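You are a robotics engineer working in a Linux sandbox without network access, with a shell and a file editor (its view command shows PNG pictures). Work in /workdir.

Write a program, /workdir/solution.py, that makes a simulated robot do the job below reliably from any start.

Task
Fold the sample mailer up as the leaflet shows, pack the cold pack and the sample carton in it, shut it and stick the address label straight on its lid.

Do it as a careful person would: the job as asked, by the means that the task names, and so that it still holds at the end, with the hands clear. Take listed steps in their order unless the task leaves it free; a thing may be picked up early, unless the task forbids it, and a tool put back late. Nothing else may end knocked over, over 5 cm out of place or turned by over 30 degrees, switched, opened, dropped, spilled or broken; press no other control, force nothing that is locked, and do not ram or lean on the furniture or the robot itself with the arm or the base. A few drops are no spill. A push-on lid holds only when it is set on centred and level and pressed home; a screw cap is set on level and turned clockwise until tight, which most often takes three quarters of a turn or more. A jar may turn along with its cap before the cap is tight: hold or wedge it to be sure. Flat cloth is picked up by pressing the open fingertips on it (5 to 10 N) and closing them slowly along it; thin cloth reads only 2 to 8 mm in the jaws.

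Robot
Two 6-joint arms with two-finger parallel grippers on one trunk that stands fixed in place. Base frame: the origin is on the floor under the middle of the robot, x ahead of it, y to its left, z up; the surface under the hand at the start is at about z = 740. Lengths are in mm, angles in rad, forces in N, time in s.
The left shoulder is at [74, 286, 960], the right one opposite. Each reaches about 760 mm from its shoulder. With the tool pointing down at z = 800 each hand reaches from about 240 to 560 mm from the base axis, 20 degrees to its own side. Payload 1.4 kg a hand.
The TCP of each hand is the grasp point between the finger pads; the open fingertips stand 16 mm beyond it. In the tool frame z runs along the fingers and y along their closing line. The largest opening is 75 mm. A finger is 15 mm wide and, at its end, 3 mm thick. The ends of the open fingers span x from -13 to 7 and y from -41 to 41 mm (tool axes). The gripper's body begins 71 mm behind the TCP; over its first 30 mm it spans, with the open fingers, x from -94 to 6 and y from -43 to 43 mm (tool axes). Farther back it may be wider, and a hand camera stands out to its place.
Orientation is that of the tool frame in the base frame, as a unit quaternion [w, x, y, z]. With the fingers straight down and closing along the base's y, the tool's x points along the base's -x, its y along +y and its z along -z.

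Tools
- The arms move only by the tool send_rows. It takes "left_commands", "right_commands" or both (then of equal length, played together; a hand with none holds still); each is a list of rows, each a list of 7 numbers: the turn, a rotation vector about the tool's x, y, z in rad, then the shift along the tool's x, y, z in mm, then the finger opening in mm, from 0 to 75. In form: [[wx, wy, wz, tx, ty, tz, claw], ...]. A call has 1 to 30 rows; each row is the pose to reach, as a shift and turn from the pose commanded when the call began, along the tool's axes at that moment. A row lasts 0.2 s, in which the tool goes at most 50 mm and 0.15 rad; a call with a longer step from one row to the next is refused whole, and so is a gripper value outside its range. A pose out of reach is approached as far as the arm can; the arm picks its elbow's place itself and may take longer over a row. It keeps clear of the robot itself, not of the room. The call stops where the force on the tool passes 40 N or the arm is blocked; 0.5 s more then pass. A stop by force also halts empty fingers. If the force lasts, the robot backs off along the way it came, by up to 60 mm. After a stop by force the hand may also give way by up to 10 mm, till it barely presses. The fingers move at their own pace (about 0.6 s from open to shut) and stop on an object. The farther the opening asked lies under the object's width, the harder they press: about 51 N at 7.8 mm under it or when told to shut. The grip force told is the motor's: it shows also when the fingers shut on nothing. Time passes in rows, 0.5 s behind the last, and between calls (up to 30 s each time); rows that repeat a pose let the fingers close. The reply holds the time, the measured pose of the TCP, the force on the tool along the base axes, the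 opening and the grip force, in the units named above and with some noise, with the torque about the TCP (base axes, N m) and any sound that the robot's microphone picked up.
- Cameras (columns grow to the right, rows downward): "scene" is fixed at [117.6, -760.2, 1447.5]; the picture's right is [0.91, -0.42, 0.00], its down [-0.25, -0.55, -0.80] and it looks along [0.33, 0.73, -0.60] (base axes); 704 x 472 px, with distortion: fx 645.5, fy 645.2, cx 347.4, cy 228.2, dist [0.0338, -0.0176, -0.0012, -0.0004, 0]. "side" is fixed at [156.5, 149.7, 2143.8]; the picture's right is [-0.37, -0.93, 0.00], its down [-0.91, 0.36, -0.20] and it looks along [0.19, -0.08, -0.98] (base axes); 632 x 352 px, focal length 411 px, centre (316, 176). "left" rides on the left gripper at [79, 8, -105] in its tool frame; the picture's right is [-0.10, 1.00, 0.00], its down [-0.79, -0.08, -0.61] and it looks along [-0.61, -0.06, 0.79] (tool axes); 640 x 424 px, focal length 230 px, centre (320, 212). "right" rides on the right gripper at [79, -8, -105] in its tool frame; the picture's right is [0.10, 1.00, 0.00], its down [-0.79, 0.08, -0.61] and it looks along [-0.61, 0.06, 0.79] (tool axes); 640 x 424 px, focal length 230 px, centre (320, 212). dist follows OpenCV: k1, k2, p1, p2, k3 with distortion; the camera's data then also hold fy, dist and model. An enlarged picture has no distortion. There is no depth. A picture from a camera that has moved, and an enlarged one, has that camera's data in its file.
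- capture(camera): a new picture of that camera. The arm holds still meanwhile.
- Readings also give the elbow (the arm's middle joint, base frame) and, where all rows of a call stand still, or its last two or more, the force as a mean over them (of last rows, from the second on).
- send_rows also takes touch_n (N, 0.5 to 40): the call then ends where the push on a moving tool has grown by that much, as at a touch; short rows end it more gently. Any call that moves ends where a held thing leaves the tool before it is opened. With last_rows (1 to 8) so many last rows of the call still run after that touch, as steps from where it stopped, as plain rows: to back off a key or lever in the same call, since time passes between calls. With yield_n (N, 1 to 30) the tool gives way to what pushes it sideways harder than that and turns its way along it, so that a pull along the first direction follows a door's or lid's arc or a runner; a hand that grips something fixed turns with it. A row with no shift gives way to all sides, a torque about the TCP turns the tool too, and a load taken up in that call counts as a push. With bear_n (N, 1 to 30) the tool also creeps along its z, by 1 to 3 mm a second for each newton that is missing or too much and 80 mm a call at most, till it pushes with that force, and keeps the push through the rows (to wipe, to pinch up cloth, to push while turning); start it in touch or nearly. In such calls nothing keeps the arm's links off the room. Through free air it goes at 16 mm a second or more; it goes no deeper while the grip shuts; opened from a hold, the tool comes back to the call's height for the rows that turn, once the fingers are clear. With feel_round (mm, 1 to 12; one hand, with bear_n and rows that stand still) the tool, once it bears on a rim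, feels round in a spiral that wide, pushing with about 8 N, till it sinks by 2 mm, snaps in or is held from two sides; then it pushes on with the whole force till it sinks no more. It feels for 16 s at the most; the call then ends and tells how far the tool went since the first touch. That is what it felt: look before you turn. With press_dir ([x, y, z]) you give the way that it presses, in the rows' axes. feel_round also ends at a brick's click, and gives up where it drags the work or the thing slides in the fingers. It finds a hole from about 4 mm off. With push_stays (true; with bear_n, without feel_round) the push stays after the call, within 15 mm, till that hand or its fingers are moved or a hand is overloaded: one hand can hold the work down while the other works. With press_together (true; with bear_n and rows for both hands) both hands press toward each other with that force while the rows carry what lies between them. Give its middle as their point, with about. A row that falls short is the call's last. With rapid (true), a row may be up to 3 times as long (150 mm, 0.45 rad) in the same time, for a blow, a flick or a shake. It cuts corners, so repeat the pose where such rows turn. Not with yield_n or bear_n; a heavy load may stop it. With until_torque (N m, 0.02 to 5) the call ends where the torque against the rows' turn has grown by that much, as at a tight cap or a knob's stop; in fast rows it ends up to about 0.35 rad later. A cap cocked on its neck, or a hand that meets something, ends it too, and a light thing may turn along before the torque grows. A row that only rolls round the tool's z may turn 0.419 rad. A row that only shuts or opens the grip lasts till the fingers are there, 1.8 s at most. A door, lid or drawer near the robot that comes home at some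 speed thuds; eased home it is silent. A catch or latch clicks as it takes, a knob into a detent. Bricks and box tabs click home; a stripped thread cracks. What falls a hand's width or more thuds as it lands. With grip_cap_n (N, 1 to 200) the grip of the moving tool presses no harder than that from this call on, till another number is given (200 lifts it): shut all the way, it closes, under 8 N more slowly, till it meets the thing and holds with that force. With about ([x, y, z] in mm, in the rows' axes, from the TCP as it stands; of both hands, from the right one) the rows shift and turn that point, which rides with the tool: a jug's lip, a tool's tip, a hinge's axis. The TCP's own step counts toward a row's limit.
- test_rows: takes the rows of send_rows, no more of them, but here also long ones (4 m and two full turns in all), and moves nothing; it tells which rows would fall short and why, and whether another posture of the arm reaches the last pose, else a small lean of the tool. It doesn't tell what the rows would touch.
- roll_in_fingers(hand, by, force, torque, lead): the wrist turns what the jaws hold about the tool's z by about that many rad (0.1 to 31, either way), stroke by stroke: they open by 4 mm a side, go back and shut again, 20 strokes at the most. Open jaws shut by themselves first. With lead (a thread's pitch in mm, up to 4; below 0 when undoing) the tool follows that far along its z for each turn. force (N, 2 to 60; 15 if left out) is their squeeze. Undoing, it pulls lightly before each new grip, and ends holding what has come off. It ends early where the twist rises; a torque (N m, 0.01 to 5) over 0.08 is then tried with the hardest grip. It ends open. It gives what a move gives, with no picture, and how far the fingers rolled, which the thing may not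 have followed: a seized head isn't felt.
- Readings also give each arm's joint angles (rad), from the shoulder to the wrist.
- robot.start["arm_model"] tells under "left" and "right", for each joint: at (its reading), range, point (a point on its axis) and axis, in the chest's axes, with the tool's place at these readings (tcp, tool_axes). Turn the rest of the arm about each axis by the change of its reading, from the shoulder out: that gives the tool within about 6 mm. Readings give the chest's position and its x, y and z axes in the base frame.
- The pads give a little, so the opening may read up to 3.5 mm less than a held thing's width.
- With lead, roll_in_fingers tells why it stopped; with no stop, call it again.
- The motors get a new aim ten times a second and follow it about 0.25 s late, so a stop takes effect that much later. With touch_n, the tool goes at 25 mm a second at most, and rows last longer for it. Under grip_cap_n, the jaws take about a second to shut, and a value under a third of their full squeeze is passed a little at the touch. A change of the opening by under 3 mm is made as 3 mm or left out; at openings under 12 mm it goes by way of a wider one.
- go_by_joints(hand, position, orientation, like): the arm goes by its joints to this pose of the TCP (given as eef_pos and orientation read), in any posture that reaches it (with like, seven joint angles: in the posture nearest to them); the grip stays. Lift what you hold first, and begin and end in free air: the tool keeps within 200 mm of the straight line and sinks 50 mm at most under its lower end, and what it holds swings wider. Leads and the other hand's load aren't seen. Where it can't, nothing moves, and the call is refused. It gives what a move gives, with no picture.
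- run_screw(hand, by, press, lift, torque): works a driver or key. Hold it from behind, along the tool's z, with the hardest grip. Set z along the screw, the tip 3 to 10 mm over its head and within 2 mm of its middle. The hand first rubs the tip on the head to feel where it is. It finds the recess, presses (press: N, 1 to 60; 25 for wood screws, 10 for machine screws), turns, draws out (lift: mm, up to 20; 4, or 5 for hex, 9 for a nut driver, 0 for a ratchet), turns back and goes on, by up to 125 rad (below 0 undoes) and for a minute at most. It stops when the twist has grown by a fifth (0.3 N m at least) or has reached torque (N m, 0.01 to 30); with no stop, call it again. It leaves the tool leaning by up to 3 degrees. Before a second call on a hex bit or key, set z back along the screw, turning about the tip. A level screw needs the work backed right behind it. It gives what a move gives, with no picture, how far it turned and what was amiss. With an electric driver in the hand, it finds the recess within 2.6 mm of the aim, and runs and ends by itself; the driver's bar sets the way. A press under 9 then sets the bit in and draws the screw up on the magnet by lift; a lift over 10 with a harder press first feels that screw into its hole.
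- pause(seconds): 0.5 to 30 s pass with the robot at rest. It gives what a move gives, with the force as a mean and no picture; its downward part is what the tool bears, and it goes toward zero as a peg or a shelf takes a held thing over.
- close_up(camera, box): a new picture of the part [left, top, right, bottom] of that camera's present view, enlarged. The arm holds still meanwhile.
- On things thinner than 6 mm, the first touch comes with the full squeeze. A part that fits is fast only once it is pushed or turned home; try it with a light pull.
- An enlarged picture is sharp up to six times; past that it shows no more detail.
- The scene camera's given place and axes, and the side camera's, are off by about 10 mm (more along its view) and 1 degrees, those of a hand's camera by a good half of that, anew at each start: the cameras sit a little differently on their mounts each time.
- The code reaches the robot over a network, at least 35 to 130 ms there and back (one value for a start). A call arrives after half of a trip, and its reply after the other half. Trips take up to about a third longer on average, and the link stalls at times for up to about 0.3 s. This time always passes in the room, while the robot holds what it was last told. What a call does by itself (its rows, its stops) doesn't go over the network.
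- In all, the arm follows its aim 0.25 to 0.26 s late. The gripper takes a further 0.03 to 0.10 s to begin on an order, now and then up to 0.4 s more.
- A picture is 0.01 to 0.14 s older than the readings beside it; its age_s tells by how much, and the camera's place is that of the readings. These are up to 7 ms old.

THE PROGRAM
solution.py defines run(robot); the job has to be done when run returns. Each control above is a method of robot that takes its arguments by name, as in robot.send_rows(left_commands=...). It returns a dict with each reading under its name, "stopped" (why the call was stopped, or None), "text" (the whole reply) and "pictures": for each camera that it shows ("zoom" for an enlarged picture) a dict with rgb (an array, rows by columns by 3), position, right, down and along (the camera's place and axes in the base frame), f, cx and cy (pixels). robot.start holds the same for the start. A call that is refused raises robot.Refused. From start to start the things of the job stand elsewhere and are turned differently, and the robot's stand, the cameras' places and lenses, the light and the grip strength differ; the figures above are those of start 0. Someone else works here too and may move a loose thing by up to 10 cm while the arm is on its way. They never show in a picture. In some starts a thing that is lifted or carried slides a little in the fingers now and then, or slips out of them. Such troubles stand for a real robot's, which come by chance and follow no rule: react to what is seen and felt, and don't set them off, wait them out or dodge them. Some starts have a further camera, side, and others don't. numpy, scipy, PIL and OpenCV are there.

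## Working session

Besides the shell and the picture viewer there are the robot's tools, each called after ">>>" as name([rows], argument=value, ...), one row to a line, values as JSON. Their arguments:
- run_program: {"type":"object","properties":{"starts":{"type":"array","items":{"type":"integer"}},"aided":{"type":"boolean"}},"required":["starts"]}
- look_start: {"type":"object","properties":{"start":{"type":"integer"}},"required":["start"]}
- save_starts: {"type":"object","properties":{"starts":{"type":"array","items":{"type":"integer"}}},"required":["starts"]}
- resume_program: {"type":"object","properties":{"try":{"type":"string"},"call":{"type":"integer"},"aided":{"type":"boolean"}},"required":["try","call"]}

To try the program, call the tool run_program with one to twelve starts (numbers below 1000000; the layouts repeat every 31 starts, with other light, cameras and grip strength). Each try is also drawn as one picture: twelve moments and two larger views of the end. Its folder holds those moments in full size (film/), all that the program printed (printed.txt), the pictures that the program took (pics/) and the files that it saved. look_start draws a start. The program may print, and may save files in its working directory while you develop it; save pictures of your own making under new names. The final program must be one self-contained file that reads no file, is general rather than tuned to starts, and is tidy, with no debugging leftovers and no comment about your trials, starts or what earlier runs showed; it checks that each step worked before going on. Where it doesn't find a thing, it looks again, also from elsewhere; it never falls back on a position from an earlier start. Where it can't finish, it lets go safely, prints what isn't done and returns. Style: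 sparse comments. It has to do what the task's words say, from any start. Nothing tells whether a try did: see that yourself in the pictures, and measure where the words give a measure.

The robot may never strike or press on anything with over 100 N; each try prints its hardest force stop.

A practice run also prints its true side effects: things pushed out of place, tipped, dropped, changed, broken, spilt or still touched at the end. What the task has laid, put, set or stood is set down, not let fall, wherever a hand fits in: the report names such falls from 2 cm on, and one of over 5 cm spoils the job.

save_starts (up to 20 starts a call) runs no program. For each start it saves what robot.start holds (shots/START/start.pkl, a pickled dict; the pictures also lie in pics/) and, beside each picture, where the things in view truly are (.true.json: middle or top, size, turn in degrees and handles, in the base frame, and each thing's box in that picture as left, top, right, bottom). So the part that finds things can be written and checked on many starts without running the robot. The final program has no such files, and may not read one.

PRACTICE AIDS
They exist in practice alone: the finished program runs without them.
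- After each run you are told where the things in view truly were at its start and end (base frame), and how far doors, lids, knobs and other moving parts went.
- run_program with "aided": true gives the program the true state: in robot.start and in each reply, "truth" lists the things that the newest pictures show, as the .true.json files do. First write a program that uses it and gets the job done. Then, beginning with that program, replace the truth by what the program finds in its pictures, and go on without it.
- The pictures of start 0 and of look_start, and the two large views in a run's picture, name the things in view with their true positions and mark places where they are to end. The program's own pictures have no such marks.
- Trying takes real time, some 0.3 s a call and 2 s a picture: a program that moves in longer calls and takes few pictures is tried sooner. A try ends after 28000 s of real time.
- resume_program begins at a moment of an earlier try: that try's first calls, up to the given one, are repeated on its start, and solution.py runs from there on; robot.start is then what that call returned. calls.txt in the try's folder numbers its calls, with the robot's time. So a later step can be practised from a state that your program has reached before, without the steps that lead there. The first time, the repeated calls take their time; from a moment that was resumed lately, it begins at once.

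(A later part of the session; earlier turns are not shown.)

```bash
cd /workdir; cat src/g_bench.py src/h_setup.py
```

```text
# ---------------------------------------------------------------- working on the mailer

# N mm a degree that the creases take while they spring.
STIFF = {"front": 5.5, "back": 5.5, "lid": 4.7, "tuck": 4.4, "ear": 1.7, "outer": 3.5, "top": 3.5, "inner": 3.5, "wing": 3.2}
FINGER = np.array([(x, s * (3 + 0.2 * d), -d) for d in range(0, 50, 2) for s in (-1, 1) for x in (7, 0, -8 - 0.2 * d)], float)


def insisting(failure, tries=3):
    """Makes a step that tells whether it has worked be repeated until it has."""
    def wrap_step(step):
        @functools.wraps(step)
        def repeated(*args):
            for _ in range(tries):
                with contextlib.suppress(Miss):
                    if step(*args):
                        return
            raise Trouble(failure)
        return repeated
    return wrap_step


def other(hand):
    return HANDS[hand == "left"]


def hinged(y, angle):
    return about((0, y, 0), rx(angle))


def against(panel, angles, x, y, *attitude):
    """The pose in which the shut fingers touch the panel's outer face at this place."""
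    T = tool(spot(panel, angles, x, y, 0), *attitude)
    F = frame(panel, angles)
    points, outline = tf(inv(F) @ T, FINGER), PANELS[panel][3].astype(np.float32)
    depth = max([z for x, y, z in points if cv2.pointPolygonTest(outline, (x, y), False) >= 0], default=0)
    return shift(*(-depth * F[:3, 2])) @ T


class Bench:
    """Moves given in the mailer's frame for the left hand; the right hand makes their mirror image."""

    def __init__(self, robot):
        self.rig, self.room = Rig(robot), Room()
        self.M, self.angles = None, dict.fromkeys(CREASES, 0.0)
        self.survey, self.things = Survey(self.rig), {}
        self.sites, self.swept, self.watching = None, None, set()

    def moment(self, crease, angle):
        """What it takes to bend a crease this far from where it rests."""
        return STIFF[crease.split()[-1]] * max(0, min(angle - self.angles[crease], 0.443 * angle + 5))

    def bent(self, crease, angle):
        """Notes the set that a crease keeps after being bent this far."""
        self.angles[crease] = max(self.angles[crease], 0.557 * (angle - 9))

    def axes(self, hand):
        return self.M[:3, :3] * (SIDE[hand], 1, 1)

    def place(self, hand, T):
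        return self.M @ for_hand(hand, T)

    def tip(self, hand):
        return for_hand(hand, inv(self.M) @ self.rig.tip(hand))

    def goal(self, hand):
        return for_hand(hand, inv(self.M) @ self.rig.arms[hand].goal)

    def gap(self, hand):
        return self.rig.arms[hand].gap

    def pinches(self, hand):
        """Whether the shut fingers have card between them."""
        return self.rig.arms[hand].claw == 0 and 1 < self.gap(hand) < 12

    def do(self, hand, legs, free=False, braced=False, **options):
        """Follows legs; when braced, the other hand pushes back as it holds the mailer."""
        legs = [(None if T is None else self.place(hand, T), step, self.axes(hand) @ force, claw, hold)
                for T, step, force, claw, hold in legs]
        return self.rig.follow(hand, legs, free, other(hand) if braced else None, **options)

    def solids(self, hand, but=None):
        """All that this hand has to keep clear of."""
        return [TABLETOP] + self.room.solids(but) + mailer_solids(self.M, self.angles) + self.rig.arms[other(hand)].solids()

    def carry(self, hand, T, load=None, claw=None):
        """Takes the hand through free air to a pose given in the base frame; tells whether it has got there."""
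        arm, idle, self.watching = self.rig.arms[hand], self.watching - {hand}, set()
        for watcher in idle:
            self.travel(watcher, park(watcher))
        if arm.astray:
            with contextlib.suppress(self.rig.robot.Refused):
                self.rig.jump(hand, arm.goal)
        gap = round(max(arm.gap, claw or 0))
        way = plan_way(hand, arm.goal, T, self.solids(hand), gap, load)
        return self.rig.follow(hand, [to(P, 0, claw=claw) for P in way] + [to()], free=True)

    def travel(self, hand, T, claw=None):
        there = max(apart(T, self.rig.arms[hand].goal)) < 0.01 and claw in (None, self.rig.arms[hand].claw)
        if not (there or self.carry(hand, T, claw=claw) or self.carry(hand, T, claw=claw)):
            raise Trouble(f"the {hand} hand was stopped on its way")

    def approach(self, hand, claw, start, *legs):
        """Travels to a pose in the mailer's frame and goes on from there, still in free air."""
        self.travel(hand, self.place(hand, start), claw)
        if not self.do(hand, legs, free=True) or apart(self.tip(hand), self.goal(hand))[0] > 12:
            self.do(hand, [to(leg[0], 12) for leg in legs[-2::-1] if leg[0] is not None] + [to(start, 15)])
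            self.look([hand])
            raise Miss(f"something is in the {hand} hand's way")

    def eased(self, hand):
        """Legs that take the push off."""
        return [to(force=self.axes(hand).T @ self.rig.arms[hand].force * 0.4), to()]

    @insisting("the mailer could not be held down")
    def hold(self, hand, T, force):
        """Sets the shut fingers down at T and bears on it."""
        self.lift_off(hand)
        self.approach(hand, 0, raised(T, 45), to(raised(T, 12), 20), to(raised(T, 1), 4))
        return self.do(hand, [to(T), to(force=-force / 2 * UP), to(force=-force * UP, hold=1)])

    def lift_off(self, hand, height=30):
        if self.rig.arms[hand].force.any():
            self.do(hand, self.eased(hand) + [to(raised(self.goal(hand), height), 12)])

    def let_go(self, hand, claw=30, distance=75):
        self.do(hand, self.eased(hand) + [to(claw=claw, hold=3), to(backed(self.goal(hand), distance), 12)], grip_cap_n=200)

    def sweep(self, hand, stages, step=5):
        """Follows stages of (pose, panel axes, push in those axes), adding what the push falls short."""
        extra = np.zeros(3)
        for stage in stages:
            self.do(hand, [to(T, step, R @ (push + extra)) for T, R, push in stage], braced=True)
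            _, R, push = stage[-1]
            short = R.T @ self.axes(hand).T @ self.rig.shortfall(hand)
            extra = np.clip(extra + 0.8 * short, (-2, -2, -0.6 * push[2]), (2, 2, 2 + 0.6 * push[2]))

    def next_site(self):
        self.sites.pop(0)
        return self.sites[0]

    def move_on(self, hand):
        """Slides the mailer to the site of the next stage with the hand that holds it."""
        site = self.next_site()
        for _ in range(2):
            distance, turn = apart(self.M, site)
            if distance > 9 or turn > 0.05:
                self.travel(other(hand), park(other(hand)))
                grip = pose(self.goal(hand)[:3, :3], self.tip(hand)[:3, 3])
                there = for_hand(hand, inv(self.M) @ site @ for_hand(hand, grip))
                self.do(hand, [to(force=-UP), to(there, 7, -UP), to(force=-12 * UP, hold=1)])
                self.M = site
                self.look([other(hand)])

    def lookout(self, hand, headings=(15, 30, 0, 45)):
        """Takes the hand to where its camera sees the mailer from the side and above."""
        options = []
        for k, heading in enumerate(headings):
            for back, height in ((105, 215), (140, 200), (70, 250)):
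                T = self.place(hand, shift(0, 20, 0) @ pose(rz(heading)) @ tool((-back, 0, height), 0, 22))
                options.append((ease(hand, [T], self.solids(hand), hull(60)) - k / 30 - abs(back - 105) / 700, T))
        T, watching, self.watching = best(options)[1], self.watching, set()
        if apart(T, self.rig.arms[hand].goal)[0] > 30:
            self.travel(hand, T, 60)
        self.watching = watching | {hand}

    def pictures(self, room):
        points = np.vstack([mailer_points(self.M, self.angles) + d for d in room * np.vstack([np.eye(3), -np.eye(3)[:2]])])
        return [view for view in (self.rig.zoom(name, points) for name in (*HANDS, *self.rig.mounts)) if view]

    def look(self, hands, *loose):
        """Finds the mailer's place and angles anew; the hands named are free to go and look.

        With no hand free, unclear pictures leave all as it was expected.
        """
        for far, headings in ((False, (15, 30, 0, 45)), (True, (15, 30, 0, 45)), (True, (60, 75, 45))):
            for hand in hands:
                self.lookout(hand, headings)
            M, angles, share = fit_mailer(self.pictures(130 if far else 35), self.M, self.angles, loose, far)
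            if share > 0.52:
                self.M, self.angles = M, angles
            if share > 0.52 or not hands:
                return
        raise Trouble("the mailer does not lie as expected")


class StandIn:
    """A rig that moves nothing, on which all goes well, and which notes the poses asked of it."""

    def __init__(self):
        self.arms, self.poses, self.heard = {hand: Arm(hand) for hand in HANDS}, [], ""
        for hand, arm in self.arms.items():
            arm.goal = park(hand)

    def follow(self, hand, legs, *_, **__):
        arm = self.arms[hand]
        for T, _, force, claw, _ in legs:
            arm.goal, arm.claw = arm.goal if T is None else T, arm.claw if claw is None else claw
            arm.force, arm.gap, self.heard = force, max(arm.claw, CARD), "click"
            if not any(h == hand and max(apart(P, arm.goal) * vec(1, 100)) < 14 for h, P, _ in self.poses):
                self.poses.append((hand, arm.goal, round(arm.claw)))
        return True

    def tip(self, hand):
        return self.arms[hand].goal

    def shortfall(self, hand):
        return np.zeros(3)

    def settle(self, *_):
        pass


class Rehearsal(Bench):
    """Goes through the folding without the robot, to learn the poses of each stage and the room that it takes."""

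    def __init__(self, steps):
        self.rig, self.M, self.angles = StandIn(), np.eye(4), dict.fromkeys(CREASES, 0.0)
        self.stages = [(self.rig.poses, mailer_points(self.M, self.angles))]
        for step in steps:
            step(self)

    def next_site(self):
        self.rig.poses = [(hand, arm.goal, round(arm.claw)) for hand, arm in self.rig.arms.items() if arm.force.any()]
        self.stages.append((self.rig.poses, mailer_points(self.M, self.angles)))
        return self.M

    def travel(self, hand, T, claw=None):
        self.rig.follow(hand, [to(T, claw=claw)])

    def lookout(self, *_):
        pass

    def look(self, *_):
        pass


# ---------------------------------------------------------------- making ready

LABEL, GOODS = "address label", ("cold pack", "sample carton")


def calibrate(b, count):
    """Measures arms and cameras on the blank where it lies; tells whether it has lain still meanwhile."""
    b.survey.moved(b.M)
    b.survey.add_fixed()
    for hand in HANDS:
        b.survey.tour(hand, count, b.solids(hand))
        b.travel(hand, park(hand))
    b.survey.add_fixed()
    if not b.survey.solve():
        return False
    b.M = b.survey.blank()
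    return True


def views_of_table(b):
    views = [b.rig.look(name) for name in b.rig.mounts]
    for hand in HANDS:
        b.travel(hand, aimed((300, 130 * SIDE[hand], 910), -75 * SIDE[hand], 10), 60)
        views.append(b.rig.look(hand))
        b.travel(hand, park(hand))
    return views


@insisting("the flat mailer could not be found")
def find_mailer(b):
    b.M = search_blank(b.rig.lenses.values() if b.M is None else views_of_table(b))[1]
    return calibrate(b, 6)


def note(b, name, T):
    _, length, width, height = THINGS[name]
    place = flat(*T[:2, 3], wrap(yaw_of(T) + 90, 180) - 90)
    b.things[name] = raised(place, height)
    if name == LABEL:
        b.room.blocks["feeder"] = Block(place @ shift(0, 61, 0), (60, 59), height)
    else:
        b.room.blocks[name] = Block(place, (length / 2, width / 2), 2 * height)


def likely_places(b, hand, name, views):
    """Where to look for a thing: where it was last seen, round that, where other pictures show it, then all over."""
    if name in b.things:
        last = b.things[name][:2, 3]
        yield from (last + out * unit(last - shoulder(hand)[:2]) for out in (0, -80, 80))
        b.travel(hand, park(hand))
        views = [b.rig.look(camera) for camera in b.rig.mounts]
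    yield from (T[:2, 3] for T in (sighting(view, name) for view in views) if T is not None)
    yield from (vec(x, y * SIDE[hand]) for y in (330, 500, 160, 0) for x in (300, 450, 600))


def find(b, name, views=()):
    """Finds a loose thing and measures its pose from close by."""
    hand = "right" if name == LABEL else "left"
    for place in likely_places(b, hand, name, views):
        for _ in range(3):
            above = overlook(b.solids(hand), hand, vec(*place, TABLE + THINGS[name][3]), 110)
            if above is None:
                break
            b.travel(hand, above, 60)
            T = sighting(b.rig.look(hand), name)
            if T is None:
                break
            if np.linalg.norm(T[:2, 3] - place) < 45:
                return note(b, name, T)
            place = T[:2, 3]
    raise Trouble(f"the {name} could not be found")


def survey_room(b):
    for hand in HANDS:
        b.rig.jump(hand, park(hand))
    find_mailer(b)
    views = views_of_table(b)
    clear, edge = find_leaflet(views)
    if clear > 0.15:
        b.room.blocks["leaflet"] = Block(edge @ shift(150, 0, 0), (150, 240), 260)
    clear, edge = find_table_edge(views)
    if clear > 0.1:
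        b.room.edge = edge
    find(b, LABEL, views)
    b.travel("right", park("right"))
    for name in GOODS:
        find(b, name, views)


def rate_site(room, poses, mailer, M):
    """About 1 where the joints, the arms and the mailer all have ample room with the mailer at M, under 0 where not."""
    joints = (min(margin(hand, M @ T) for hand, T, _ in poses) - 0.05) / 0.25
    if joints < 0:
        return joints - 2
    arms = np.vstack([body(hand, inverse(hand, M @ T), hull(claw)) for hand, T, claw in poses])
    fixed = [block.solid() for name, block in room.blocks.items() if name not in GOODS]
    rates = np.minimum(1, [joints, distances(arms, fixed) / 28, distances(arms, [BEAM]) / 25, distances(mailer, fixed) / 18 + 0.2,
                           room.inland(tf(M, (0, -85, 0))[:2]) / 20])
    return rates.min() + rates.mean() / 3 - abs(yaw_of(M) + 90) / 200


def pushed_away(M):
    return M @ shift(0, max(0, 400 - M[0, 3]), 0)


def choose_sites(b):
    """Finds the best place for each stage of the folding, and what hands and mailer will sweep over near the table."""
    places = [flat(x, y, yaw) for x in range(360, 436, 15) for y in range(-60, 221, 20) for yaw in (-100, -90, -80)]
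    stages = Rehearsal([raise_walls, fold_ears, roll_sides, fold_flaps, shut_lid]).stages

    def way(mailer, before, M):
        return np.vstack([tf(between(before, M, s), mailer) for s in (0.33, 0.67, 1)])

    def rate(k, before, M):
        return rate_site(b.room, stages[k][0], way(stages[k][1], before, M), M) - apart(before, M)[0] / 1500

    first = best((min(rate(0, M, M), rate(1, M, pushed_away(M))), M) for M in places)[1]
    b.sites = [first, pushed_away(first)]
    for k in range(2, len(stages)):
        b.sites.append(best((rate(k, b.sites[-1], M), M) for M in places)[1])
    swept = []
    for (poses, mailer), before, site in zip(stages, [first] + b.sites, b.sites):
        swept += [way(mailer, before, site)] + [tf(site @ T, hull(claw)) for _, T, claw in poses]
    b.swept = np.vstack([points[points[:, 2] < TABLE + 32] for points in swept])


GRIP = tool((3, 0, -6), 0, 29)


def grasp(b, T, solids):
    """How easy the better grasp of a thing at T is, and the thing's pose turned to suit it."""
    turned = [T @ pose(rz(flip)) for flip in (0, 180)]
    return best((ease("left", [P @ GRIP, raised(P @ GRIP, 60)], solids, hull(75, 24)), P) for P in turned)


def free_spot(b, name):
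    """The best move of a thing, in a straight line over the table, to where it is out of the way and easy to grasp."""
    T, block = b.things[name], b.room.blocks[name]
    rim = np.pad(edge_points([rectangle(-1, 1, -1, 1) * block.half], 10)[0], ((0, 0), (0, 1)))
    others = [beside for key, beside in b.room.blocks.items() if key != name]
    blank, options = mailer_points(b.M, b.angles), []
    for x in range(280, 640, 20):
        for y in np.arange(max(520, *(b.things[good][1, 3] for good in GOODS)), 180, -20):
            move = shift(x - T[0, 3], y - T[1, 3], 0)
            way = [Block(between(block.place, move @ block.place, s), block.half, 0) for s in np.linspace(0.2, 1, 9)]
            rims = np.array([tf(step.place, rim) for step in way])
            passing = min(*(beside.beside(rims).min() for beside in others), *(step.beside(blank).min() for step in way))
            room = min(beside.beside(rims[-1]).min() for beside in others)
            if b.room.inland(rims[-1, :, :2]).min() > 15:
                options.append((200 * min(0.6, grasp(b, move @ T, b.room.solids(name))[0]) + 6 * min(passing, 15) + 2 * min(room, 40)
                                + 5 * min(way[-1].beside(b.swept).min(), 30) - np.linalg.norm(move[:3, 3]) / 8, move))
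    return best(options)[1]


def slide(b, name, move):
    """Slides a thing over the table with the fingertips on its top."""
    top = b.things[name][:3, 3] + THINGS[name][3] * UP
    poses = [reaching("left", top + s * move[:3, 3], 0) for s in np.linspace(0, 1, 5)]
    drag = 2.5 * unit(move[:3, 3])
    b.travel("left", raised(poses[0], 45), 0)
    b.rig.follow("left", [to(raised(poses[0], 10), 15)], free=True)
    b.rig.follow("left", [to(poses[0], 4), to(force=-5 * UP, hold=1), *[to(P, 8, drag - 5 * UP) for P in poses[1:]],
                          to(force=-2 * UP), to(), to(raised(poses[-1], 40), 15)])
    note(b, name, move @ b.things[name])
    find(b, name)


def well_placed(b, name):
    return b.room.blocks[name].beside(b.swept).min() > 14 and grasp(b, b.things[name], b.room.solids(name))[0] > 0.25


def clear_goods(b):
    """Slides the goods out of the way of the folding, and to where the hand can take them."""
    for name in 3 * sorted(GOODS, key=lambda good: -b.things[good][1, 3]):
        if not well_placed(b, name):
            move = free_spot(b, name)
            if np.linalg.norm(move[:3, 3]) > 12:
                slide(b, name, move)


@insisting("the flat mailer was lost from sight")
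def locate_blank(b, hand):
    above = overlook(b.solids(hand), hand, tf(b.M, (0, 30, 0)))
    b.travel(hand, park(hand) if above is None else above, 60)
    view = b.rig.look(hand)
    found = find_blank(view, b.M)
    b.M = levelled(view.pose @ found[0]) if found else search_blank(views_of_table(b))[1]
    return found is not None


def push_blank(b):
    """Makes the first stroke of the best way to the site."""
    for seat, side, path in plan_strokes(b.room, b.M, b.sites[0]):
        hand, poses = stroke_poses(b.room, b.M, seat, side, path)
        if hand:
            break
    else:
        raise Trouble("the flat mailer cannot be pushed into place")
    b.travel(other(hand), park(other(hand)))
    b.travel(hand, poses[0], 0)
    b.rig.follow(hand, [to(raised(poses[1], 14), 20), to(poses[1], 5)], free=True)
    b.M = b.M @ flat(*path[-1, :2], np.degrees(path[-1, 2]), 0)
    pushes = [to(B, 9, 1.6 * unit((B - A)[:3, 3]) - 3.5 * UP) for A, B in zip(poses[1:], poses[2:])]
    clear = shift(*8 * b.M[:3, :2] @ side) @ poses[-1]
    b.rig.follow(hand, [to(force=-3.5 * UP), *pushes, to(force=pushes[-1][2]), to(clear, 8), to(raised(clear, 60), 20)])
    locate_blank(b, hand)


def on_site(b, within):
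    distance, turn = apart(b.M, b.sites[0])
    return distance < within and 160 * turn < within


@insisting("the flat mailer does not come into place", 4)
def place_blank(b):
    clear_goods(b)
    locate_blank(b, "left")
    for _ in range(12):
        if not on_site(b, 10):
            push_blank(b)
    for name in GOODS:
        find(b, name)
    clear_goods(b)
    b.travel("left", park("left"))
    return on_site(b, 16) and calibrate(b, 2) and on_site(b, 20)
```

```bash
cd /workdir; cat src/i_fold.py
```

```text
# ---------------------------------------------------------------- folding

LIFTED = "left back ear"
FLOOR_HOLD = tool((-50, -28, CARD), 18, 52, -60)


def ear_grip(front=0.0, back=0.0):
    """The left hand's grip on the back ear, with the creases before it at these angles."""
    return hinged(-59, front) @ frame(LIFTED, {LIFTED: 32, "back": back}) @ tool((-99, 92, CARD / 2), -5, 90, 90)


@insisting("the back ear does not lift off the table", 5)
def lift_ear(b):
    """Walks the ear up by its edge, so that a finger fits under it."""
    def edge(angle, out, up=0):
        return raised(tool(spot(LIFTED, {LIFTED: angle}, -140.4 - out, 84, 0), 0, 8, 90), up)

    def inward(angle):
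        return 6 * frame(LIFTED, {LIFTED: angle})[:3, 0]

    down = -2.5 * UP
    b.approach("left", 0, edge(0, 16, 50), to(edge(0, 16, 15), 20), to(edge(0, 16, -1), 5), to(force=down))
    b.do("left", [to(edge(0, 2, -1), 4, down + (2.5, 0, 0)), to(force=down + (4.5, 0, 0)), to(force=inward(0) + down / 2, hold=1),
                  to(force=inward(0)), *[to(edge(k, 2), 3, inward(k)) for k in (9, 18, 27, 36, 45)],
                  to(edge(45, 8), 8), to(edge(45, 22), 10), to(edge(22, 28, 20), 20)], braced=True)
    b.bent(LIFTED, 32)
    b.look(["left"], LIFTED)
    return b.angles[LIFTED] > 9


@insisting("the back ear could not be gripped")
def take_ear(b):
    if b.angles[LIFTED] < 8:
        lift_ear(b)
    grip = ear_grip()
    wide = shift(*12 * grip[:3, 1] * np.sign(grip[2, 1])) @ grip
    b.approach("left", 34, shift(-62, 0, 25) @ wide, to(shift(-58, 0, 0) @ wide, 10), to(wide, 8))
    b.do("left", [to(grip, 4, claw=0, hold=3)])
    if b.pinches("left"):
        b.angles[LIFTED] = 32
        return True
    b.let_go("left", 34, 60)
    b.look(["left"], LIFTED)
    return False


@insisting("the front wall does not stay up")
def crease_front(b):
    """Holds the front wall down and swings the rest of the blank up about its crease."""
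    def lifted(k):
        return ear_grip(front=k), rx(k), (b.moment("front", k) + 40 * np.cos(np.radians(k))) / 151 * UP

    b.hold("right", tool((-20, -88, CARD), 30, 32, -30), 12)
    b.sweep("left", [[lifted(k) for k in ks] for ks in ((10, 20, 30), (40, 50, 60), (70, 78))], 12)
    b.bent("front", 78)
    b.do("left", [to(ear_grip(front=k), 15) for k in (68, 58, 48, 38)])
    held = b.goal("right")
    b.do("right", b.eased("right") + [to(hinged(-59, -15) @ backed(held, 20), 8), to(raised(backed(held, 60), 30), 20)])
    b.do("left", [to(ear_grip(front=k), 12) for k in (28, 18, 8, 0)])
    b.look(["right"], "front")
    return b.angles["front"] > 22


@insisting("the back wall does not lift")
def lever_back(b):
    """Levers the back wall up by its ear, so that a finger fits under it."""
    def levered(k):
        return ear_grip(back=k), rx(k), 0.8 * b.moment("back", k) / 34 * UP

    b.hold("right", FLOOR_HOLD, 20)
    if not b.pinches("left"):
        take_ear(b)
    b.sweep("left", [[levered(15), levered(30)], [levered(44)]], 3)
    b.bent("back", 44)
    rest = ear_grip(back=b.angles["back"])
    b.do("left", [to(rest, 4), to(claw=24, hold=2), to(backed(rest, 50), 10)], braced=True)
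    b.angles[LIFTED] = 17
    b.look(["left"], "back", LIFTED)
    return b.angles["back"] > 10


def back_push(b, angle, drag=None):
    """The stage of a sweep that has the back wall at this angle."""
    y, slope = np.interp(angle, (55, 114), (122, 118)), np.interp(angle, (114, 158), (25, 37))
    drag = np.interp(angle, (45, 80, 124, 140, 158), (0, 0.3, 0.35, 0.3, 0.15)) if drag is None else drag
    force = (b.moment("back", angle) + 35 * np.cos(np.radians(angle)) + 56 * max(0, angle - 135)) / (y - 59)
    return against("back" if y < 122 else "lid", {"back": angle}, -55, y, 5, 90 - slope, 90), rx(angle), force * vec(0, -drag, 1)


def release_back(b, angle):
    """Lets the back wall spring back from this angle."""
    b.bent("back", angle + 2)
    clear = back_push(b, b.angles["back"] - 16)[0]
    easing = [back_push(b, k, 0.2) for k in np.arange(angle - 13, b.angles["back"], -14)]
    b.do("left", [to(T, 10, R @ push) for T, R, push in easing]
         + [to(clear, 8), to(shift(-120, 0, 0) @ clear, 20), to(shift(-140, 0, 60) @ clear, 30)], braced=True)
    b.lift_off("right", 70)
    b.look(HANDS, "back", "lid")


@insisting("the back wall does not come up")
def raise_back(b):
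    """Slips a finger under the back wall and bends that over until the lid meets the holding hand."""
    def under(x, z):
        return tool((x, 122, z), 5, 63, 90)

    if not b.rig.arms["right"].force.any():
        b.hold("right", FLOOR_HOLD, 20)
    b.approach("left", 0, under(-175, 30), to(under(-150, 4), 10), to(under(-115, 4), 8))
    b.do("left", [to(under(-85, 4), 6, (1, 0, 0.3)), to(under(-60, 7), 5, (1.5, 0, 1))])
    b.sweep("left", [[back_push(b, k) for k in ks] for ks in ((35,), (45, 55), (68, 80), (92, 104), (114, 124), (129,))])
    release_back(b, 129)
    return b.angles["back"] > 45


@insisting("the mailer does not slide away from the robot")
def push_away(b, site):
    """Pushes the mailer by the foot of its back wall until the hands have room in front of it."""
    distance = (inv(b.M) @ site)[1, 3]
    if distance > 9:
        start = tool((0, 35, 10), 60, 15, -60)
        b.approach("left", 0, raised(start, 70), to(start, 10))
        b.do("left", [to(shift(0, 21 + distance, 0) @ start, 5, hold=1), to(shift(0, distance - 10, 70) @ start, 12)])
        b.M = b.M @ shift(0, distance, 0)
        b.look(HANDS, "back")
    return (inv(b.M) @ site)[1, 3] < 14


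@insisting("the back wall does not stay up")
def crease_back(b):
    """Bends the back wall on, with the mailer held beside the lid's way."""
    start = back_push(b, min(75, b.angles["back"]) - 14)[0]
    b.hold("right", tool((-184, 0, CARD), 0, 10, 90), 28)
    b.approach("left", 0, shift(-120, 0, 0) @ start, to(start, 12))
    b.sweep("left", [[back_push(b, k) for k in ks] for ks in ((70, 85), (100, 112), (124, 134), (143, 150), (154,), (158,), (158,))])
    release_back(b, 156)
    return b.angles["back"] > 72


@insisting("the front wall could not be gripped")
def take_front(b):
    """Grips the front wall, stands it upright and holds the mailer down by it."""
    def grip(k):
        return hinged(-59, 90 - k) @ tool((-52, -59, 26), 0, 36)

    around = pose(grip(68)[:3, :3], spot("front", b.angles, -52, -88, CARD))
    around = around @ shift(0, -18 * np.sign(around[1, 1]), 0)
    b.approach("left", 38, backed(around, 80), to(backed(around, 40), 15), to(around, 8))
    b.do("left", [to(grip(68), 4, -4 * UP, claw=0, hold=4)])
    if b.pinches("left"):
        b.do("left", [to(grip(91), 4, -6 * UP, hold=2)])
        b.angles["front"] = 90
        return True
    b.let_go("left", 38)
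    b.look(["left"], "front")
    return False


def raise_walls(b):
    b.hold("right", tool((-40, 80, CARD), 15, 38), 18)
    b.look(["left"])
    take_ear(b)
    crease_front(b)
    lever_back(b)
    raise_back(b)
    push_away(b, b.next_site())
    crease_back(b)
    take_front(b)
    b.look(["right"], "front")


@insisting("an ear does not stay in")
def fold_ear(b, hand, wall):
    """Bends an ear so far over that it springs back to a right angle."""
    ear, model = f"{hand} {wall} ear", f"left {wall} ear"
    end = 172 if wall == "back" else 164

    def pushed(k, share=1.0):
        angles = {**b.angles, model: k}
        if wall == "back":
            y, attitude = np.interp(k, (90, 140), (72, 66)), (np.interp(k, (0, 90, 165), (0, 30, 45)), 55, 75)
        else:
            y, attitude = -76, (np.interp(k, (0, 90, 165), (-10, 15, 6)), 45, 85)
        return against(model, angles, -127, y, *attitude), frame(model, angles)[:3, :3], share * b.moment(ear, k) / 42 * vec(0.2, 0, 1)

    start = pushed(min(0, b.angles[ear]) - 22)[0]
    b.approach(hand, 0, raised(backed(start, 60), 30), to(backed(start, 40), 20), to(start, 10))
    b.sweep(hand, [[pushed(k) for k in ks] for ks in ((0, 20, 40), (60, 80, 100), (120, 140), (155, end))], 8)
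    back = [pushed(*stage) for stage in ((145, 0.4), (120, 0.2), (95, 0), (70, 0))]
    b.do(hand, [to(T, 12, R @ push) for T, R, push in back] + [to(raised(backed(back[-1][0], 50), 30), 20)], braced=True)
    b.bent(ear, end - 8)
    b.look([hand], ear, wall)
    return b.angles[ear] > 78


@insisting("the back wall leans out too far")
def right_back(b):
    """Pushes the back wall upright again."""
    def behind(k):
        return against("back", {"back": k}, -62, 112, 0, 58, 90)

    start, clear = behind(min(74, b.angles["back"]) - 15), behind(66)
    b.approach("right", 0, shift(-110, 0, 10) @ start, to(start, 10))
    b.do("right", [to(behind(80), 5, (0, -1, 0)), to(behind(94), 5, (0, -4, 0), hold=2), to(behind(86), 3), to(clear, 6),
                   to(shift(-110, 0, 10) @ clear, 15)], braced=True)
    b.look(["right"], "back")
    return b.angles["back"] > 70


@insisting("the right ears could not be gripped together")
def pinch_ears(b):
    """Takes both right ears in one grip and draws them down, which stands the back wall upright."""
    def grip(z, y=11):
        return tool((-85, y, z), 0, 0, 90, 35)

    b.approach("right", 34, backed(grip(18), 110), to(backed(grip(18), 50), 15), to(grip(14), 6))
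    b.do("right", [to(grip(5), 3), to(force=-4 * UP, hold=1)])
    floor, rise = b.tip("right")[2, 3], max(0, 87.5 - b.angles["back"])
    b.do("right", [to(grip(floor), 3), to(grip(floor + rise, 11 + rise / 4), 3, hold=1)])
    b.rig.settle("right", 0.7)
    b.do("right", [to(claw=0, hold=12)], grip_cap_n=5)
    b.do("right", [to(grip(floor), 2, -7 * UP, hold=1), to(force=-11 * UP, hold=1)])
    b.do("right", [to(force=-11 * UP, hold=5)], grip_cap_n=200)
    before, b.angles["back"] = b.angles["back"], 88
    b.look([], "back")
    if b.pinches("right") and b.angles["back"] > 83:
        return True
    b.let_go("right", 34, 110)
    b.angles["back"] = before
    b.look(["right"], "back", "right back ear", "right front ear")
    return False


def fold_ears(b):
    b.move_on("left")
    fold_ear(b, "right", "back")
    fold_ear(b, "right", "front")
    if b.angles["back"] < 75:
        right_back(b)
    b.do("left", [to(hinged(-59, 3) @ b.goal("left"), 3, -10 * UP)])
    pinch_ears(b)
    b.let_go("left")
    b.look(["left"], "front", "back")
    b.move_on("right")
    fold_ear(b, "left", "back")
    fold_ear(b, "left", "front")


def wall_grip(z, gap=9.4, tilt=0):
    """The hand astride a side wall, its outer finger on the outer face."""
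    return tool((gap / 2 - 89.8, -12, z), 0, tilt, 90, 19)


def seat_tabs(b, hand):
    """Draws the inner wall down in a light grip until its tabs click into the floor."""
    for _ in range(4):
        b.do(hand, [to(claw=0, hold=7)], grip_cap_n=7)
        b.do(hand, [to(wall_grip(12), 2, -12 * UP, hold=1), to(wall_grip(6), 2, -14 * UP, hold=2)])
        if "click" in b.rig.heard:
            break
        b.do(hand, [to(force=-3 * UP), to(claw=17, hold=3), to(wall_grip(22), 4, hold=1)], grip_cap_n=200)
        b.do(hand, [to(claw=0, hold=5)])
    b.do(hand, [to(force=-10 * UP, claw=0, hold=4)], grip_cap_n=200)
    return "click" in b.rig.heard


@insisting("a side wall does not lock")
def roll_side(b, hand):
    """Raises the outer wall, rolls the inner one in over the ears and keeps hold of both."""
    outer, top, inner = (f"{hand} {part}" for part in ("outer", "top", "inner"))

    def pushed(up, over, tilt, gap=0, s=25, pull=0.0):
        angles = {"left outer": up, "left top": over / 2, "left inner": over / 2}
        place = ("left inner", angles, -158.1 - s, -12)
        T = against(*place, 0, tilt, 90, 19) if up + over < 190 else tool(spot(*place, 0), 0, tilt, 90, 19)
        force = max(b.moment(top, over / 2) / (s + 3), b.moment(outer, up) / (s + 3 + 63 * np.cos(np.radians(over))) if over < 30 else 0)
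        return shift(*-gap / 2 * T[:3, 1] * np.sign(T[0, 1])) @ T, frame("left inner", angles)[:3, :3], force * vec(-pull, 0, 1)

    holder, under = other(hand), tool((-195, -12, 6), 0, 46, 90, 19)
    held = b.goal(holder)
    b.travel(hand, b.place(hand, shift(-40, 0, 45) @ under), 0)
    b.do(holder, [to(force=-4 * UP), to(about((-88, 0, 0), ry(-8)) @ held, 5, hold=1)])
    b.do(hand, [to(shift(-38, 0, 0) @ under, 12), to(under, 8)], free=True)
    b.do(holder, [to(held, 5), to(force=-12 * UP, hold=1)])
    b.angles[outer] = 6
    b.look([], outer)
    b.sweep(hand, [[pushed(20, 3, 46, s=40), pushed(35, 6, 45, s=40), pushed(50, 14, 45, s=30)], [pushed(65, 24, 44), pushed(80, 40, 40)]], 8)
    T, R, push = pushed(80, 40, 40, 44)
    b.do(hand, [to(between(b.goal(hand), T, i / 4), 8, R @ push, claw=11 * i) for i in (1, 2, 3, 4)])
    b.sweep(hand, [[pushed(88, 62, 34, 44, pull=0.2), pushed(90, 90, 26, 44, pull=0.3)], [pushed(90, 110, 20, 44, 28, 0.2), pushed(90, 128, 14, 44, 32)]], 7)
    b.do(hand, [to(wall_grip(28, 44, 6), 4, -3 * UP), to(wall_grip(18, 44), 4, -2 * UP, hold=1)])
    b.rig.heard = ""
    for _ in range(3):
        if b.do(hand, [to(wall_grip(18, gap), 3, claw=gap) for gap in (36, 28, 20) if gap < b.gap(hand)] + [to(wall_grip(18), 3, claw=0, hold=4)]):
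            break
    b.angles.update({outer: 90, top: 86, inner: 94, f"{hand} front ear": 90, f"{hand} back ear": 90})
    if seat_tabs(b, hand):
        return True
    b.let_go(hand, 44, 100)
    b.look([hand], outer, top, inner)
    return False


def roll_sides(b):
    roll_side(b, "left")
    b.let_go("right", 24, 110)
    b.look(["right"], "right front ear", "right back ear")
    b.move_on("left")
    roll_side(b, "right")
    b.let_go("right")
    b.move_on("left")
    b.let_go("left")
    b.look(HANDS, "lid")
    for hand in HANDS:
        b.hold(hand, tool((-82.5, -2, 67), 0, 0, 0, 12), 25)
        b.lift_off(hand)
        b.lookout(hand)
    b.look(HANDS, "lid", "left outer", "right outer")
    if min(b.angles[wall] for wall in ("front", "back", "left outer", "right outer")) < 80:
        raise Trouble("the walls have sprung open")
```

```bash
cd /workdir; cat src/j_pack.py src/k_shut.py src/l_label.py src/m_run.py
```

```text
# ---------------------------------------------------------------- packing

def sight_near(b, camera, name, near):
    view = b.rig.zoom(camera, tf(near, 1.9 * corners_of(name)))
    return view and sighting(view, name, near)


def holds(b, name):
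    return abs(b.gap("left") - THINGS[name][2] + 1) < 5


def pick(b, name):
    """Takes a thing by its long sides; tells whether that has worked."""
    find(b, name)
    easy, T = grasp(b, b.things[name], b.solids("left", name))
    if easy < 0:
        slide(b, name, free_spot(b, name))
        return False
    b.travel("left", raised(T @ GRIP, 40), 75)
    b.rig.settle("left")
    seen = sight_near(b, "left", name, T)
    if seen is None or np.linalg.norm((seen - T)[:3, 3]) > 15:
        return False
    T = T @ flat(*(inv(T) @ seen)[:2, 3], wrap(yaw_of(inv(T) @ seen), 180), 0)
    b.rig.follow("left", [to(T @ GRIP, 8, hold=1)], free=True)
    b.rig.settle("left")
    b.rig.follow("left", [to(claw=0, hold=7)], grip_cap_n=8)
    if holds(b, name):
        b.rig.follow("left", [to(raised(T @ GRIP, 12), 6)], free=True)
        del b.room.blocks[name]
        return True
    b.rig.follow("left", [to(claw=75, hold=3), to(raised(T @ GRIP, 50), 12)])
    return False


def berth(name, packed):
    """Where in the mailer a thing is to lie: along its depth, beside what is in it or else on top of that."""
    _, length, width, height = THINGS[name]
    for x in (30, -33, -42, 42):
        place = flat(x, 2, 90, CARD + height)
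        if Block(place, (length / 2, width / 2), 0).beside(packed).min(initial=99) > 6:
            return place
    return flat(np.clip(packed[:, 0].mean(), -30, 30), 2, 90, packed[:, 2].max() + height)


def lying_inside(b, name, place):
    """Points round the thing's top, in the mailer's frame, if it lies in there as low as the place; else None."""
    b.look(["left"])
    b.travel("left", b.M @ tool((9, -25, 135), 0), 75)
    seen = sight_near(b, "left", name, b.M @ shift(0, 0, place[2, 3]))
    if seen is None:
        return None
    note(b, name, seen)
    del b.room.blocks[name]
    top = corners_of(name)[1::2]
    rim = tf(inv(b.M) @ seen, edge_points([top])[0])
    return rim if abs(rim[:, 0]).max() < 83 and abs(rim[:, 1]).max() < 63 else None


def pack(b, name, packed):
    """Lays a thing in the mailer, against the back wall; gives the points round its top."""
    place = berth(name, packed)

    def over(y, z):
        return shift(0, y, z) @ place @ GRIP

    for _ in range(5):
        if not pick(b, name):
            continue
        if b.carry("left", b.M @ shift(0, -4, 96 - place[2, 3]) @ place @ GRIP, tf(inv(GRIP), corners_of(name))) and holds(b, name):
            if b.do("left", [to(over(0, 24), 10)], free=True):
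                b.rig.settle("left")
                b.do("left", [to(over(0, 0), 4), to(force=-3 * UP), to(over(5, 0), 3, -2 * UP, hold=1), to()])
            b.do("left", [to(claw=THINGS[name][2] + 5, hold=3), to(over(2, 34), 8), to(over(-12, 94), 20)], grip_cap_n=200)
        rim = lying_inside(b, name, place)
        if rim is not None:
            return rim
    raise Trouble(f"the {name} could not be packed")


def pack_goods(b):
    packed = np.zeros((0, 3))
    for name in GOODS:
        packed = np.vstack([packed, pack(b, name, packed)])


# ---------------------------------------------------------------- shutting the lid

@insisting("the lid could not be gripped")
def hold_lid(b):
    grip = frame("lid", b.angles) @ inv(frame("lid", {"back": 90})) @ tool((-62, 59, 122), 0, 70)
    b.approach("right", 40, backed(grip, 95), to(grip, 12, hold=1))
    b.do("right", [to(claw=0, hold=4)])
    held = b.pinches("right")
    if not held:
        b.let_go("right", 40, 95)
    b.look(["left"], "lid")
    return held


def flap_leg(b, crease, angle):
    """The leg that brings a flap of the lid to this angle with one finger, the other one behind the lid."""
    model = crease.replace("right", "left")
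    angles, gap = {**b.angles, model: angle}, np.interp(angle, (80, 115, 140, 172), (75, 52, 38, 8))
    x, y, tilt = (-48, 278.8, 64) if crease == "tuck" else (-118.7, 174, 70)
    T = tool(spot(model, angles, x, y, 0), np.interp(angle, (40, 140), (20, 0)), tilt)
    T = T @ shift(0, gap / 2 + np.interp(angle, (0, 60, 120), (7, 3, 0)), 0)
    return to(T, 9, frame(model, angles)[:3, 2] * b.moment(crease, angle) / 42 * np.interp(angle, (115, 140), (1, 0)), claw=gap)


FLAP_STAGES = (0, 20, 40, 60, 70, 80, 90, 102, 115, 128, 140, 156)


def fold_flap(b, hand, crease, end):
    """Bends a flap toward the lid and keeps both between the fingers."""
    start = flap_leg(b, crease, -28)[0]
    b.approach(hand, 75, backed(start, 50), to(start, 15))
    b.do(hand, [flap_leg(b, crease, k) for k in FLAP_STAGES if k < end - 5], braced=True)
    T, _, push, claw, _ = flap_leg(b, crease, end)
    b.do(hand, [to(T, 5, push, claw if end < 170 else 0, hold=4)])
    b.angles[crease] = end


def release_flap(b, hand, crease):
    """Lets the flap spring back slowly, so that it keeps its set."""
    end, rest = b.angles[crease], 0.557 * b.angles[crease]
    legs = [flap_leg(b, crease, k) for k in FLAP_STAGES[::-1] if rest - 30 < k < end - 5]
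    b.do(hand, [to(T, 6, claw=claw, hold=1) for T, _, _, claw, _ in legs] + [to(backed(legs[-1][0], 55), 20)])
    b.angles[crease] = rest


@insisting("the lid's flaps do not stay in")
def fold_flaps(b):
    """Folds the wings square. The tuck flap is left wider, for its spring is what keeps the lid shut."""
    hold_lid(b)
    if b.angles["tuck"] < 52:
        fold_flap(b, "left", "tuck", 122)
        release_flap(b, "left", "tuck")
        b.look(["left"], "tuck", "lid")
    fold_flap(b, "left", "left wing", 163)
    b.let_go("right", 40, 95)
    b.look(["right"], "lid")
    fold_flap(b, "right", "right wing", 172)
    for hand in ("right", "left"):
        release_flap(b, hand, hand + " wing")
    b.look(HANDS, "lid", "tuck", "left wing", "right wing")
    return min(b.angles["left wing"], b.angles["right wing"]) > 82 and b.angles["tuck"] > 50


@insisting("the lid does not shut")
def shut_lid(b):
    """Lowers the lid with its tuck flap pinched inward, so that this passes behind the front wall."""
    def normal(angle):
        return frame("lid", {"back": 90, "lid": angle})[:3, 2]

    def on_lid(angle, radius, gap, force, lean=0):
        T = tool(spot("lid", {"back": 90, "lid": angle}, -22, 122.2 + radius, 0), 0, 14, 0, lean)
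        return to(T @ shift(0, -gap / 2, 0), 7, force * normal(angle), claw=gap)

    def astride(angle, tuck, force, more=0):
        angles = {"back": 90, "lid": angle, "tuck": tuck}
        span = spot("lid", angles, -22, 200, 0) - spot("tuck", angles, -22, 271, 0)
        return on_lid(angle, 77.8, min(75, np.linalg.norm(span) + more), force, np.degrees(np.arctan2(span[2], span[1])))

    def touch():
        _, y, z = tf(b.tip("left"), (0, b.gap("left") / 2, 0))
        return np.degrees(np.arctan2(59 - y, z - 65.5)), np.hypot(59 - y, z - 65.5)

    b.hold("right", tool((-86, -25, 66), 0, 45, 90), 12)
    start = on_lid(min(0, b.angles["lid"]) - 8, 100, 75, 0)[0]
    b.approach("left", 75, backed(start, 50), to(start, 12))
    b.do("left", [on_lid(k, 100, 75, force) for k, force in ((0, 1), *((k, 2.5) for k in range(10, 71, 10)), (55, 1), (35, 0))], braced=True)
    rest = min(80, b.angles["tuck"])
    over = astride(42, rest, 0, 16)
    b.do("left", [to(backed(over[0], 25), 12, claw=over[3]), over], free=True)
    b.rig.settle("left")
    b.do("left", [astride(48, rest, 0.6, 8)], braced=True)
    b.do("left", [astride(48, k, 0.3) for k in (80, 95, 110, 122)] + [astride(48, 122, 0.3, -5)[:4] + (3,)], braced=True, grip_cap_n=10)
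    (angle, radius), grip = touch(), b.tip("left")
    b.do("left", [to(about((0, 59, 64.5), rx(k - angle)) @ grip, 6, 4 * (k - 40) / radius * normal(k)) for k in np.linspace(angle, 70, 4)], braced=True)
    (angle, radius), lean = touch(), np.degrees(np.arcsin(b.tip("left")[2, 1]))
    b.do("left", [on_lid(angle, radius, b.gap("left") + 8, 2.2, lean - 8), on_lid(angle + 1, radius, 52, 2.6, 12), on_lid(angle + 3, radius, 70, 3, 4)], braced=True, grip_cap_n=200)
    b.do("left", [on_lid(83, radius, 75, 5, 2), on_lid(90, radius, 75, 6), to(force=-10 * UP, hold=2)], braced=True)
    b.angles.update({"lid": 88, "tuck": 90, "left wing": 90, "right wing": 90})
    for hand in HANDS:
        b.lift_off(hand)
    b.lookout("right")
    b.hold("left", tool((-22, -42, 66), 0, 14), 22)
    b.lift_off("left")
    b.look(HANDS, "lid")
    return b.angles["lid"] > 85


# ---------------------------------------------------------------- the label

LABEL_PLACE = shift(15, 0, 65.5)


def label_grip(heading):
    """The right hand's pose in the frame of the label that it holds by the near edge."""
    return tool((0, -13, 0), heading, 90, -90)


def peeling(heading, slope):
    """The right hand's pose for taking the label, in the frame of the label on its feeder."""
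    return shift(0, -8, 0) @ pose(rx(-slope)) @ tool((0, 0, 0), heading, 90, -90)


def tilted_label(slope, height=0):
    """The label's pose in the mailer's frame, with its far edge over its place on the lid."""
    return raised(LABEL_PLACE, height) @ about((0, 22, 0), rx(-slope))


def plan_label(b, M):
    """How easily the label goes from its feeder to the lid at M, the grip's heading and the slopes at both ends."""
    solids, options = [BEAM, TABLETOP] + mailer_solids(M, b.angles), []
    for heading in range(80, 161, 10):
        taking = best((ease("right", [backed(b.things[LABEL] @ peeling(heading, slope), d) for d in (0, 50)], solids, hull(40, 48))
                       - abs(slope - 30) / 200, slope) for slope in range(15, 51, 5))
        laying = best((ease("right", [shift(*M[:3, :3] @ (0, 0, z)) @ M @ shift(x, 0, 0) @ tilted_label(slope) @ label_grip(heading)
                                      for x, z in ((0, 30), (0, 0), (0, -6))], solids, hull(12, 48)) - abs(slope - 31) / 200, slope) for slope in (28, 31, 34))
        options.append((min(taking[0], laying[0]) - abs(heading - 115) / 500, heading, taking[1], laying[1]))
    return best(options)


def turn_mailer(b):
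    """Turns the shut mailer counterclockwise by a push on the front of its left wall."""
    start = tool((-108, -42, 35), 0, 35)
    b.approach("left", 0, raised(backed(start, 30), 20), to(start, 10))
    b.do("left", [to(shift(55, 4, 0) @ start, 5, (2, 0, 0), hold=1), to(start, 12), to(raised(backed(start, 30), 40), 20)])
    b.M = b.M @ about((20, 20, 0), rz(20))
    b.look(HANDS)


def peel_label(b, heading, slope):
    """Takes the label off its feeder by the free edge."""
    T = b.things[LABEL]
    b.travel("right", backed(T @ peeling(heading, slope), 45), 40)
    b.rig.settle("right")
    seen = sight_near(b, "right", LABEL, T)
    if seen is not None and apart(seen, T)[0] < 15:
        note(b, LABEL, seen)
    T = b.things[LABEL]
    b.rig.follow("right", [to(T @ peeling(heading, slope), 8, hold=1)], free=True)
    b.rig.settle("right", 0.6)
    b.rig.follow("right", [to(claw=20, hold=1), to(claw=0, hold=6)], grip_cap_n=10)
    b.rig.follow("right", [to(T @ shift(0, -back, up) @ peeling(heading, slope), step) for back, up, step in ((3, 8, 3), (10, 25, 5), (20, 50, 8))])


def label_seen(b, expected):
    """The label's pose in the frame of the one expected, as the left hand's camera sees it, else None."""
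    for headings in ((15, 30, 0, 45), (-30, -15, -45)):
        b.lookout("left", headings)
        seen = sight_near(b, "left", LABEL, expected)
        if seen is not None:
            return flat(*(inv(expected) @ seen)[:2, 3], wrap(yaw_of(inv(expected) @ seen), 180), 0)
    return None


def pinning(b, point):
    """The left hand's pose with its open fingertips on the lid, to the left and right of a point."""
    poses = [tool(point, 0, 0, roll, lean) for roll in (90, -90) for lean in (0, -10, -20, -30)]
    solids = b.solids("left")
    return best((ease("left", [b.M @ T, b.M @ raised(T, 40)], solids, hull(44, 40)) - k / 200, T) for k, T in enumerate(poses))[1]


@insisting("the label did not come onto the lid")
def lay_label(b):
    find(b, LABEL)
    _, heading, taking, laying = plan_label(b, b.M)
    peel_label(b, heading, taking)
    grip = label_grip(heading)
    if not b.carry("right", b.M @ tilted_label(laying, 30) @ grip, tf(inv(grip), corners_of(LABEL))):
        return False
    b.rig.follow("right", [to(b.M @ tilted_label(laying, 10) @ grip, 8, hold=1)], free=True)
    b.rig.settle("right")
    off = label_seen(b, b.rig.tip("right") @ inv(grip))
    if off is None:
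        b.rig.follow("right", [to(b.M @ tilted_label(laying, 50) @ grip, 12, claw=40)], grip_cap_n=200)
        return False
    touching = b.M @ tilted_label(laying) @ inv(off) @ grip
    b.rig.follow("right", [to(raised(touching, 7), 3, hold=1)])
    b.rig.settle("right")
    b.rig.follow("right", [to(touching, 2), to(force=-UP, hold=1)])
    opened, away = shift(*6 * tilted_label(laying)[:3, 2] @ b.M[:3, :3].T) @ touching, -b.M[:3, 1]
    lowered = shift(*5 * away - 11 * UP) @ opened
    b.rig.follow("right", [to(opened, 3, claw=12, hold=3), to(lowered, 2, -UP, hold=2)], grip_cap_n=200)
    pin = pinning(b, tf(LABEL_PLACE, (0, 12, 1)))
    b.approach("left", 44, raised(pin, 40), to(raised(pin, 8), 8))
    b.rig.settle("left")
    b.do("left", [to(pin, 2), to(force=-4 * UP, hold=1), to(force=-8 * UP, hold=2)])
    b.rig.follow("right", [to(shift(*30 * away) @ lowered, 2, hold=1), to(shift(*36 * away + 40 * UP) @ lowered, 8)])
    b.lift_off("left", 40)
    return True


def stick_label(b):
    for _ in range(3):
        if plan_label(b, b.M)[0] < 0.4:
            turn_mailer(b)
    lay_label(b)
    b.travel("right", park("right"))
    for y, claw in ((0, 0), (-12, 64), (12, 64)):
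        T = pinning(b, tf(LABEL_PLACE, (0, y, 0)))
        b.do("left", [to(raised(T, 25), 15, claw=claw, hold=3), to(raised(T, 8), 8), to(T, 3), to(force=-8 * UP, hold=2)])
        b.lift_off("left", 25)
    b.look(["left"])
    off = label_seen(b, b.M @ LABEL_PLACE)
    if off is None or abs(yaw_of(off)) > 6:
        raise Trouble("the label does not lie straight on the lid")


# ---------------------------------------------------------------- the job

STEPS = [
    ("finding the things", survey_room),
    ("choosing where to work", choose_sites),
    ("laying the blank out", place_blank),
    ("raising the front and back walls", raise_walls),
    ("folding the ears in", fold_ears),
    ("rolling the side walls in", roll_sides),
    ("packing", pack_goods),
    ("folding the lid's flaps", fold_flaps),
    ("shutting the lid", shut_lid),
    ("sticking the label on", stick_label),
]


def withdraw(b):
    """Lets go of what the hands hold and takes them clear."""
    for hand in HANDS:
        if b.rig.arms[hand].force.any() or b.pinches(hand):
            b.let_go(hand, 40, 60)
    for hand in HANDS:
        b.travel(hand, park(hand), 75)


def run(robot):
    b, todo = Bench(robot), list(STEPS)
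    try:
        while todo:
            todo[0][1](b)
            todo.pop(0)
    except (Trouble, robot.Refused) as trouble:
        print(f"Stopped: {trouble}. Not done: {'; '.join(name for name, _ in todo)}.")
    try:
        withdraw(b)
    except (Trouble, robot.Refused) as trouble:
        print(f"The hands are not parked: {trouble}.")
```

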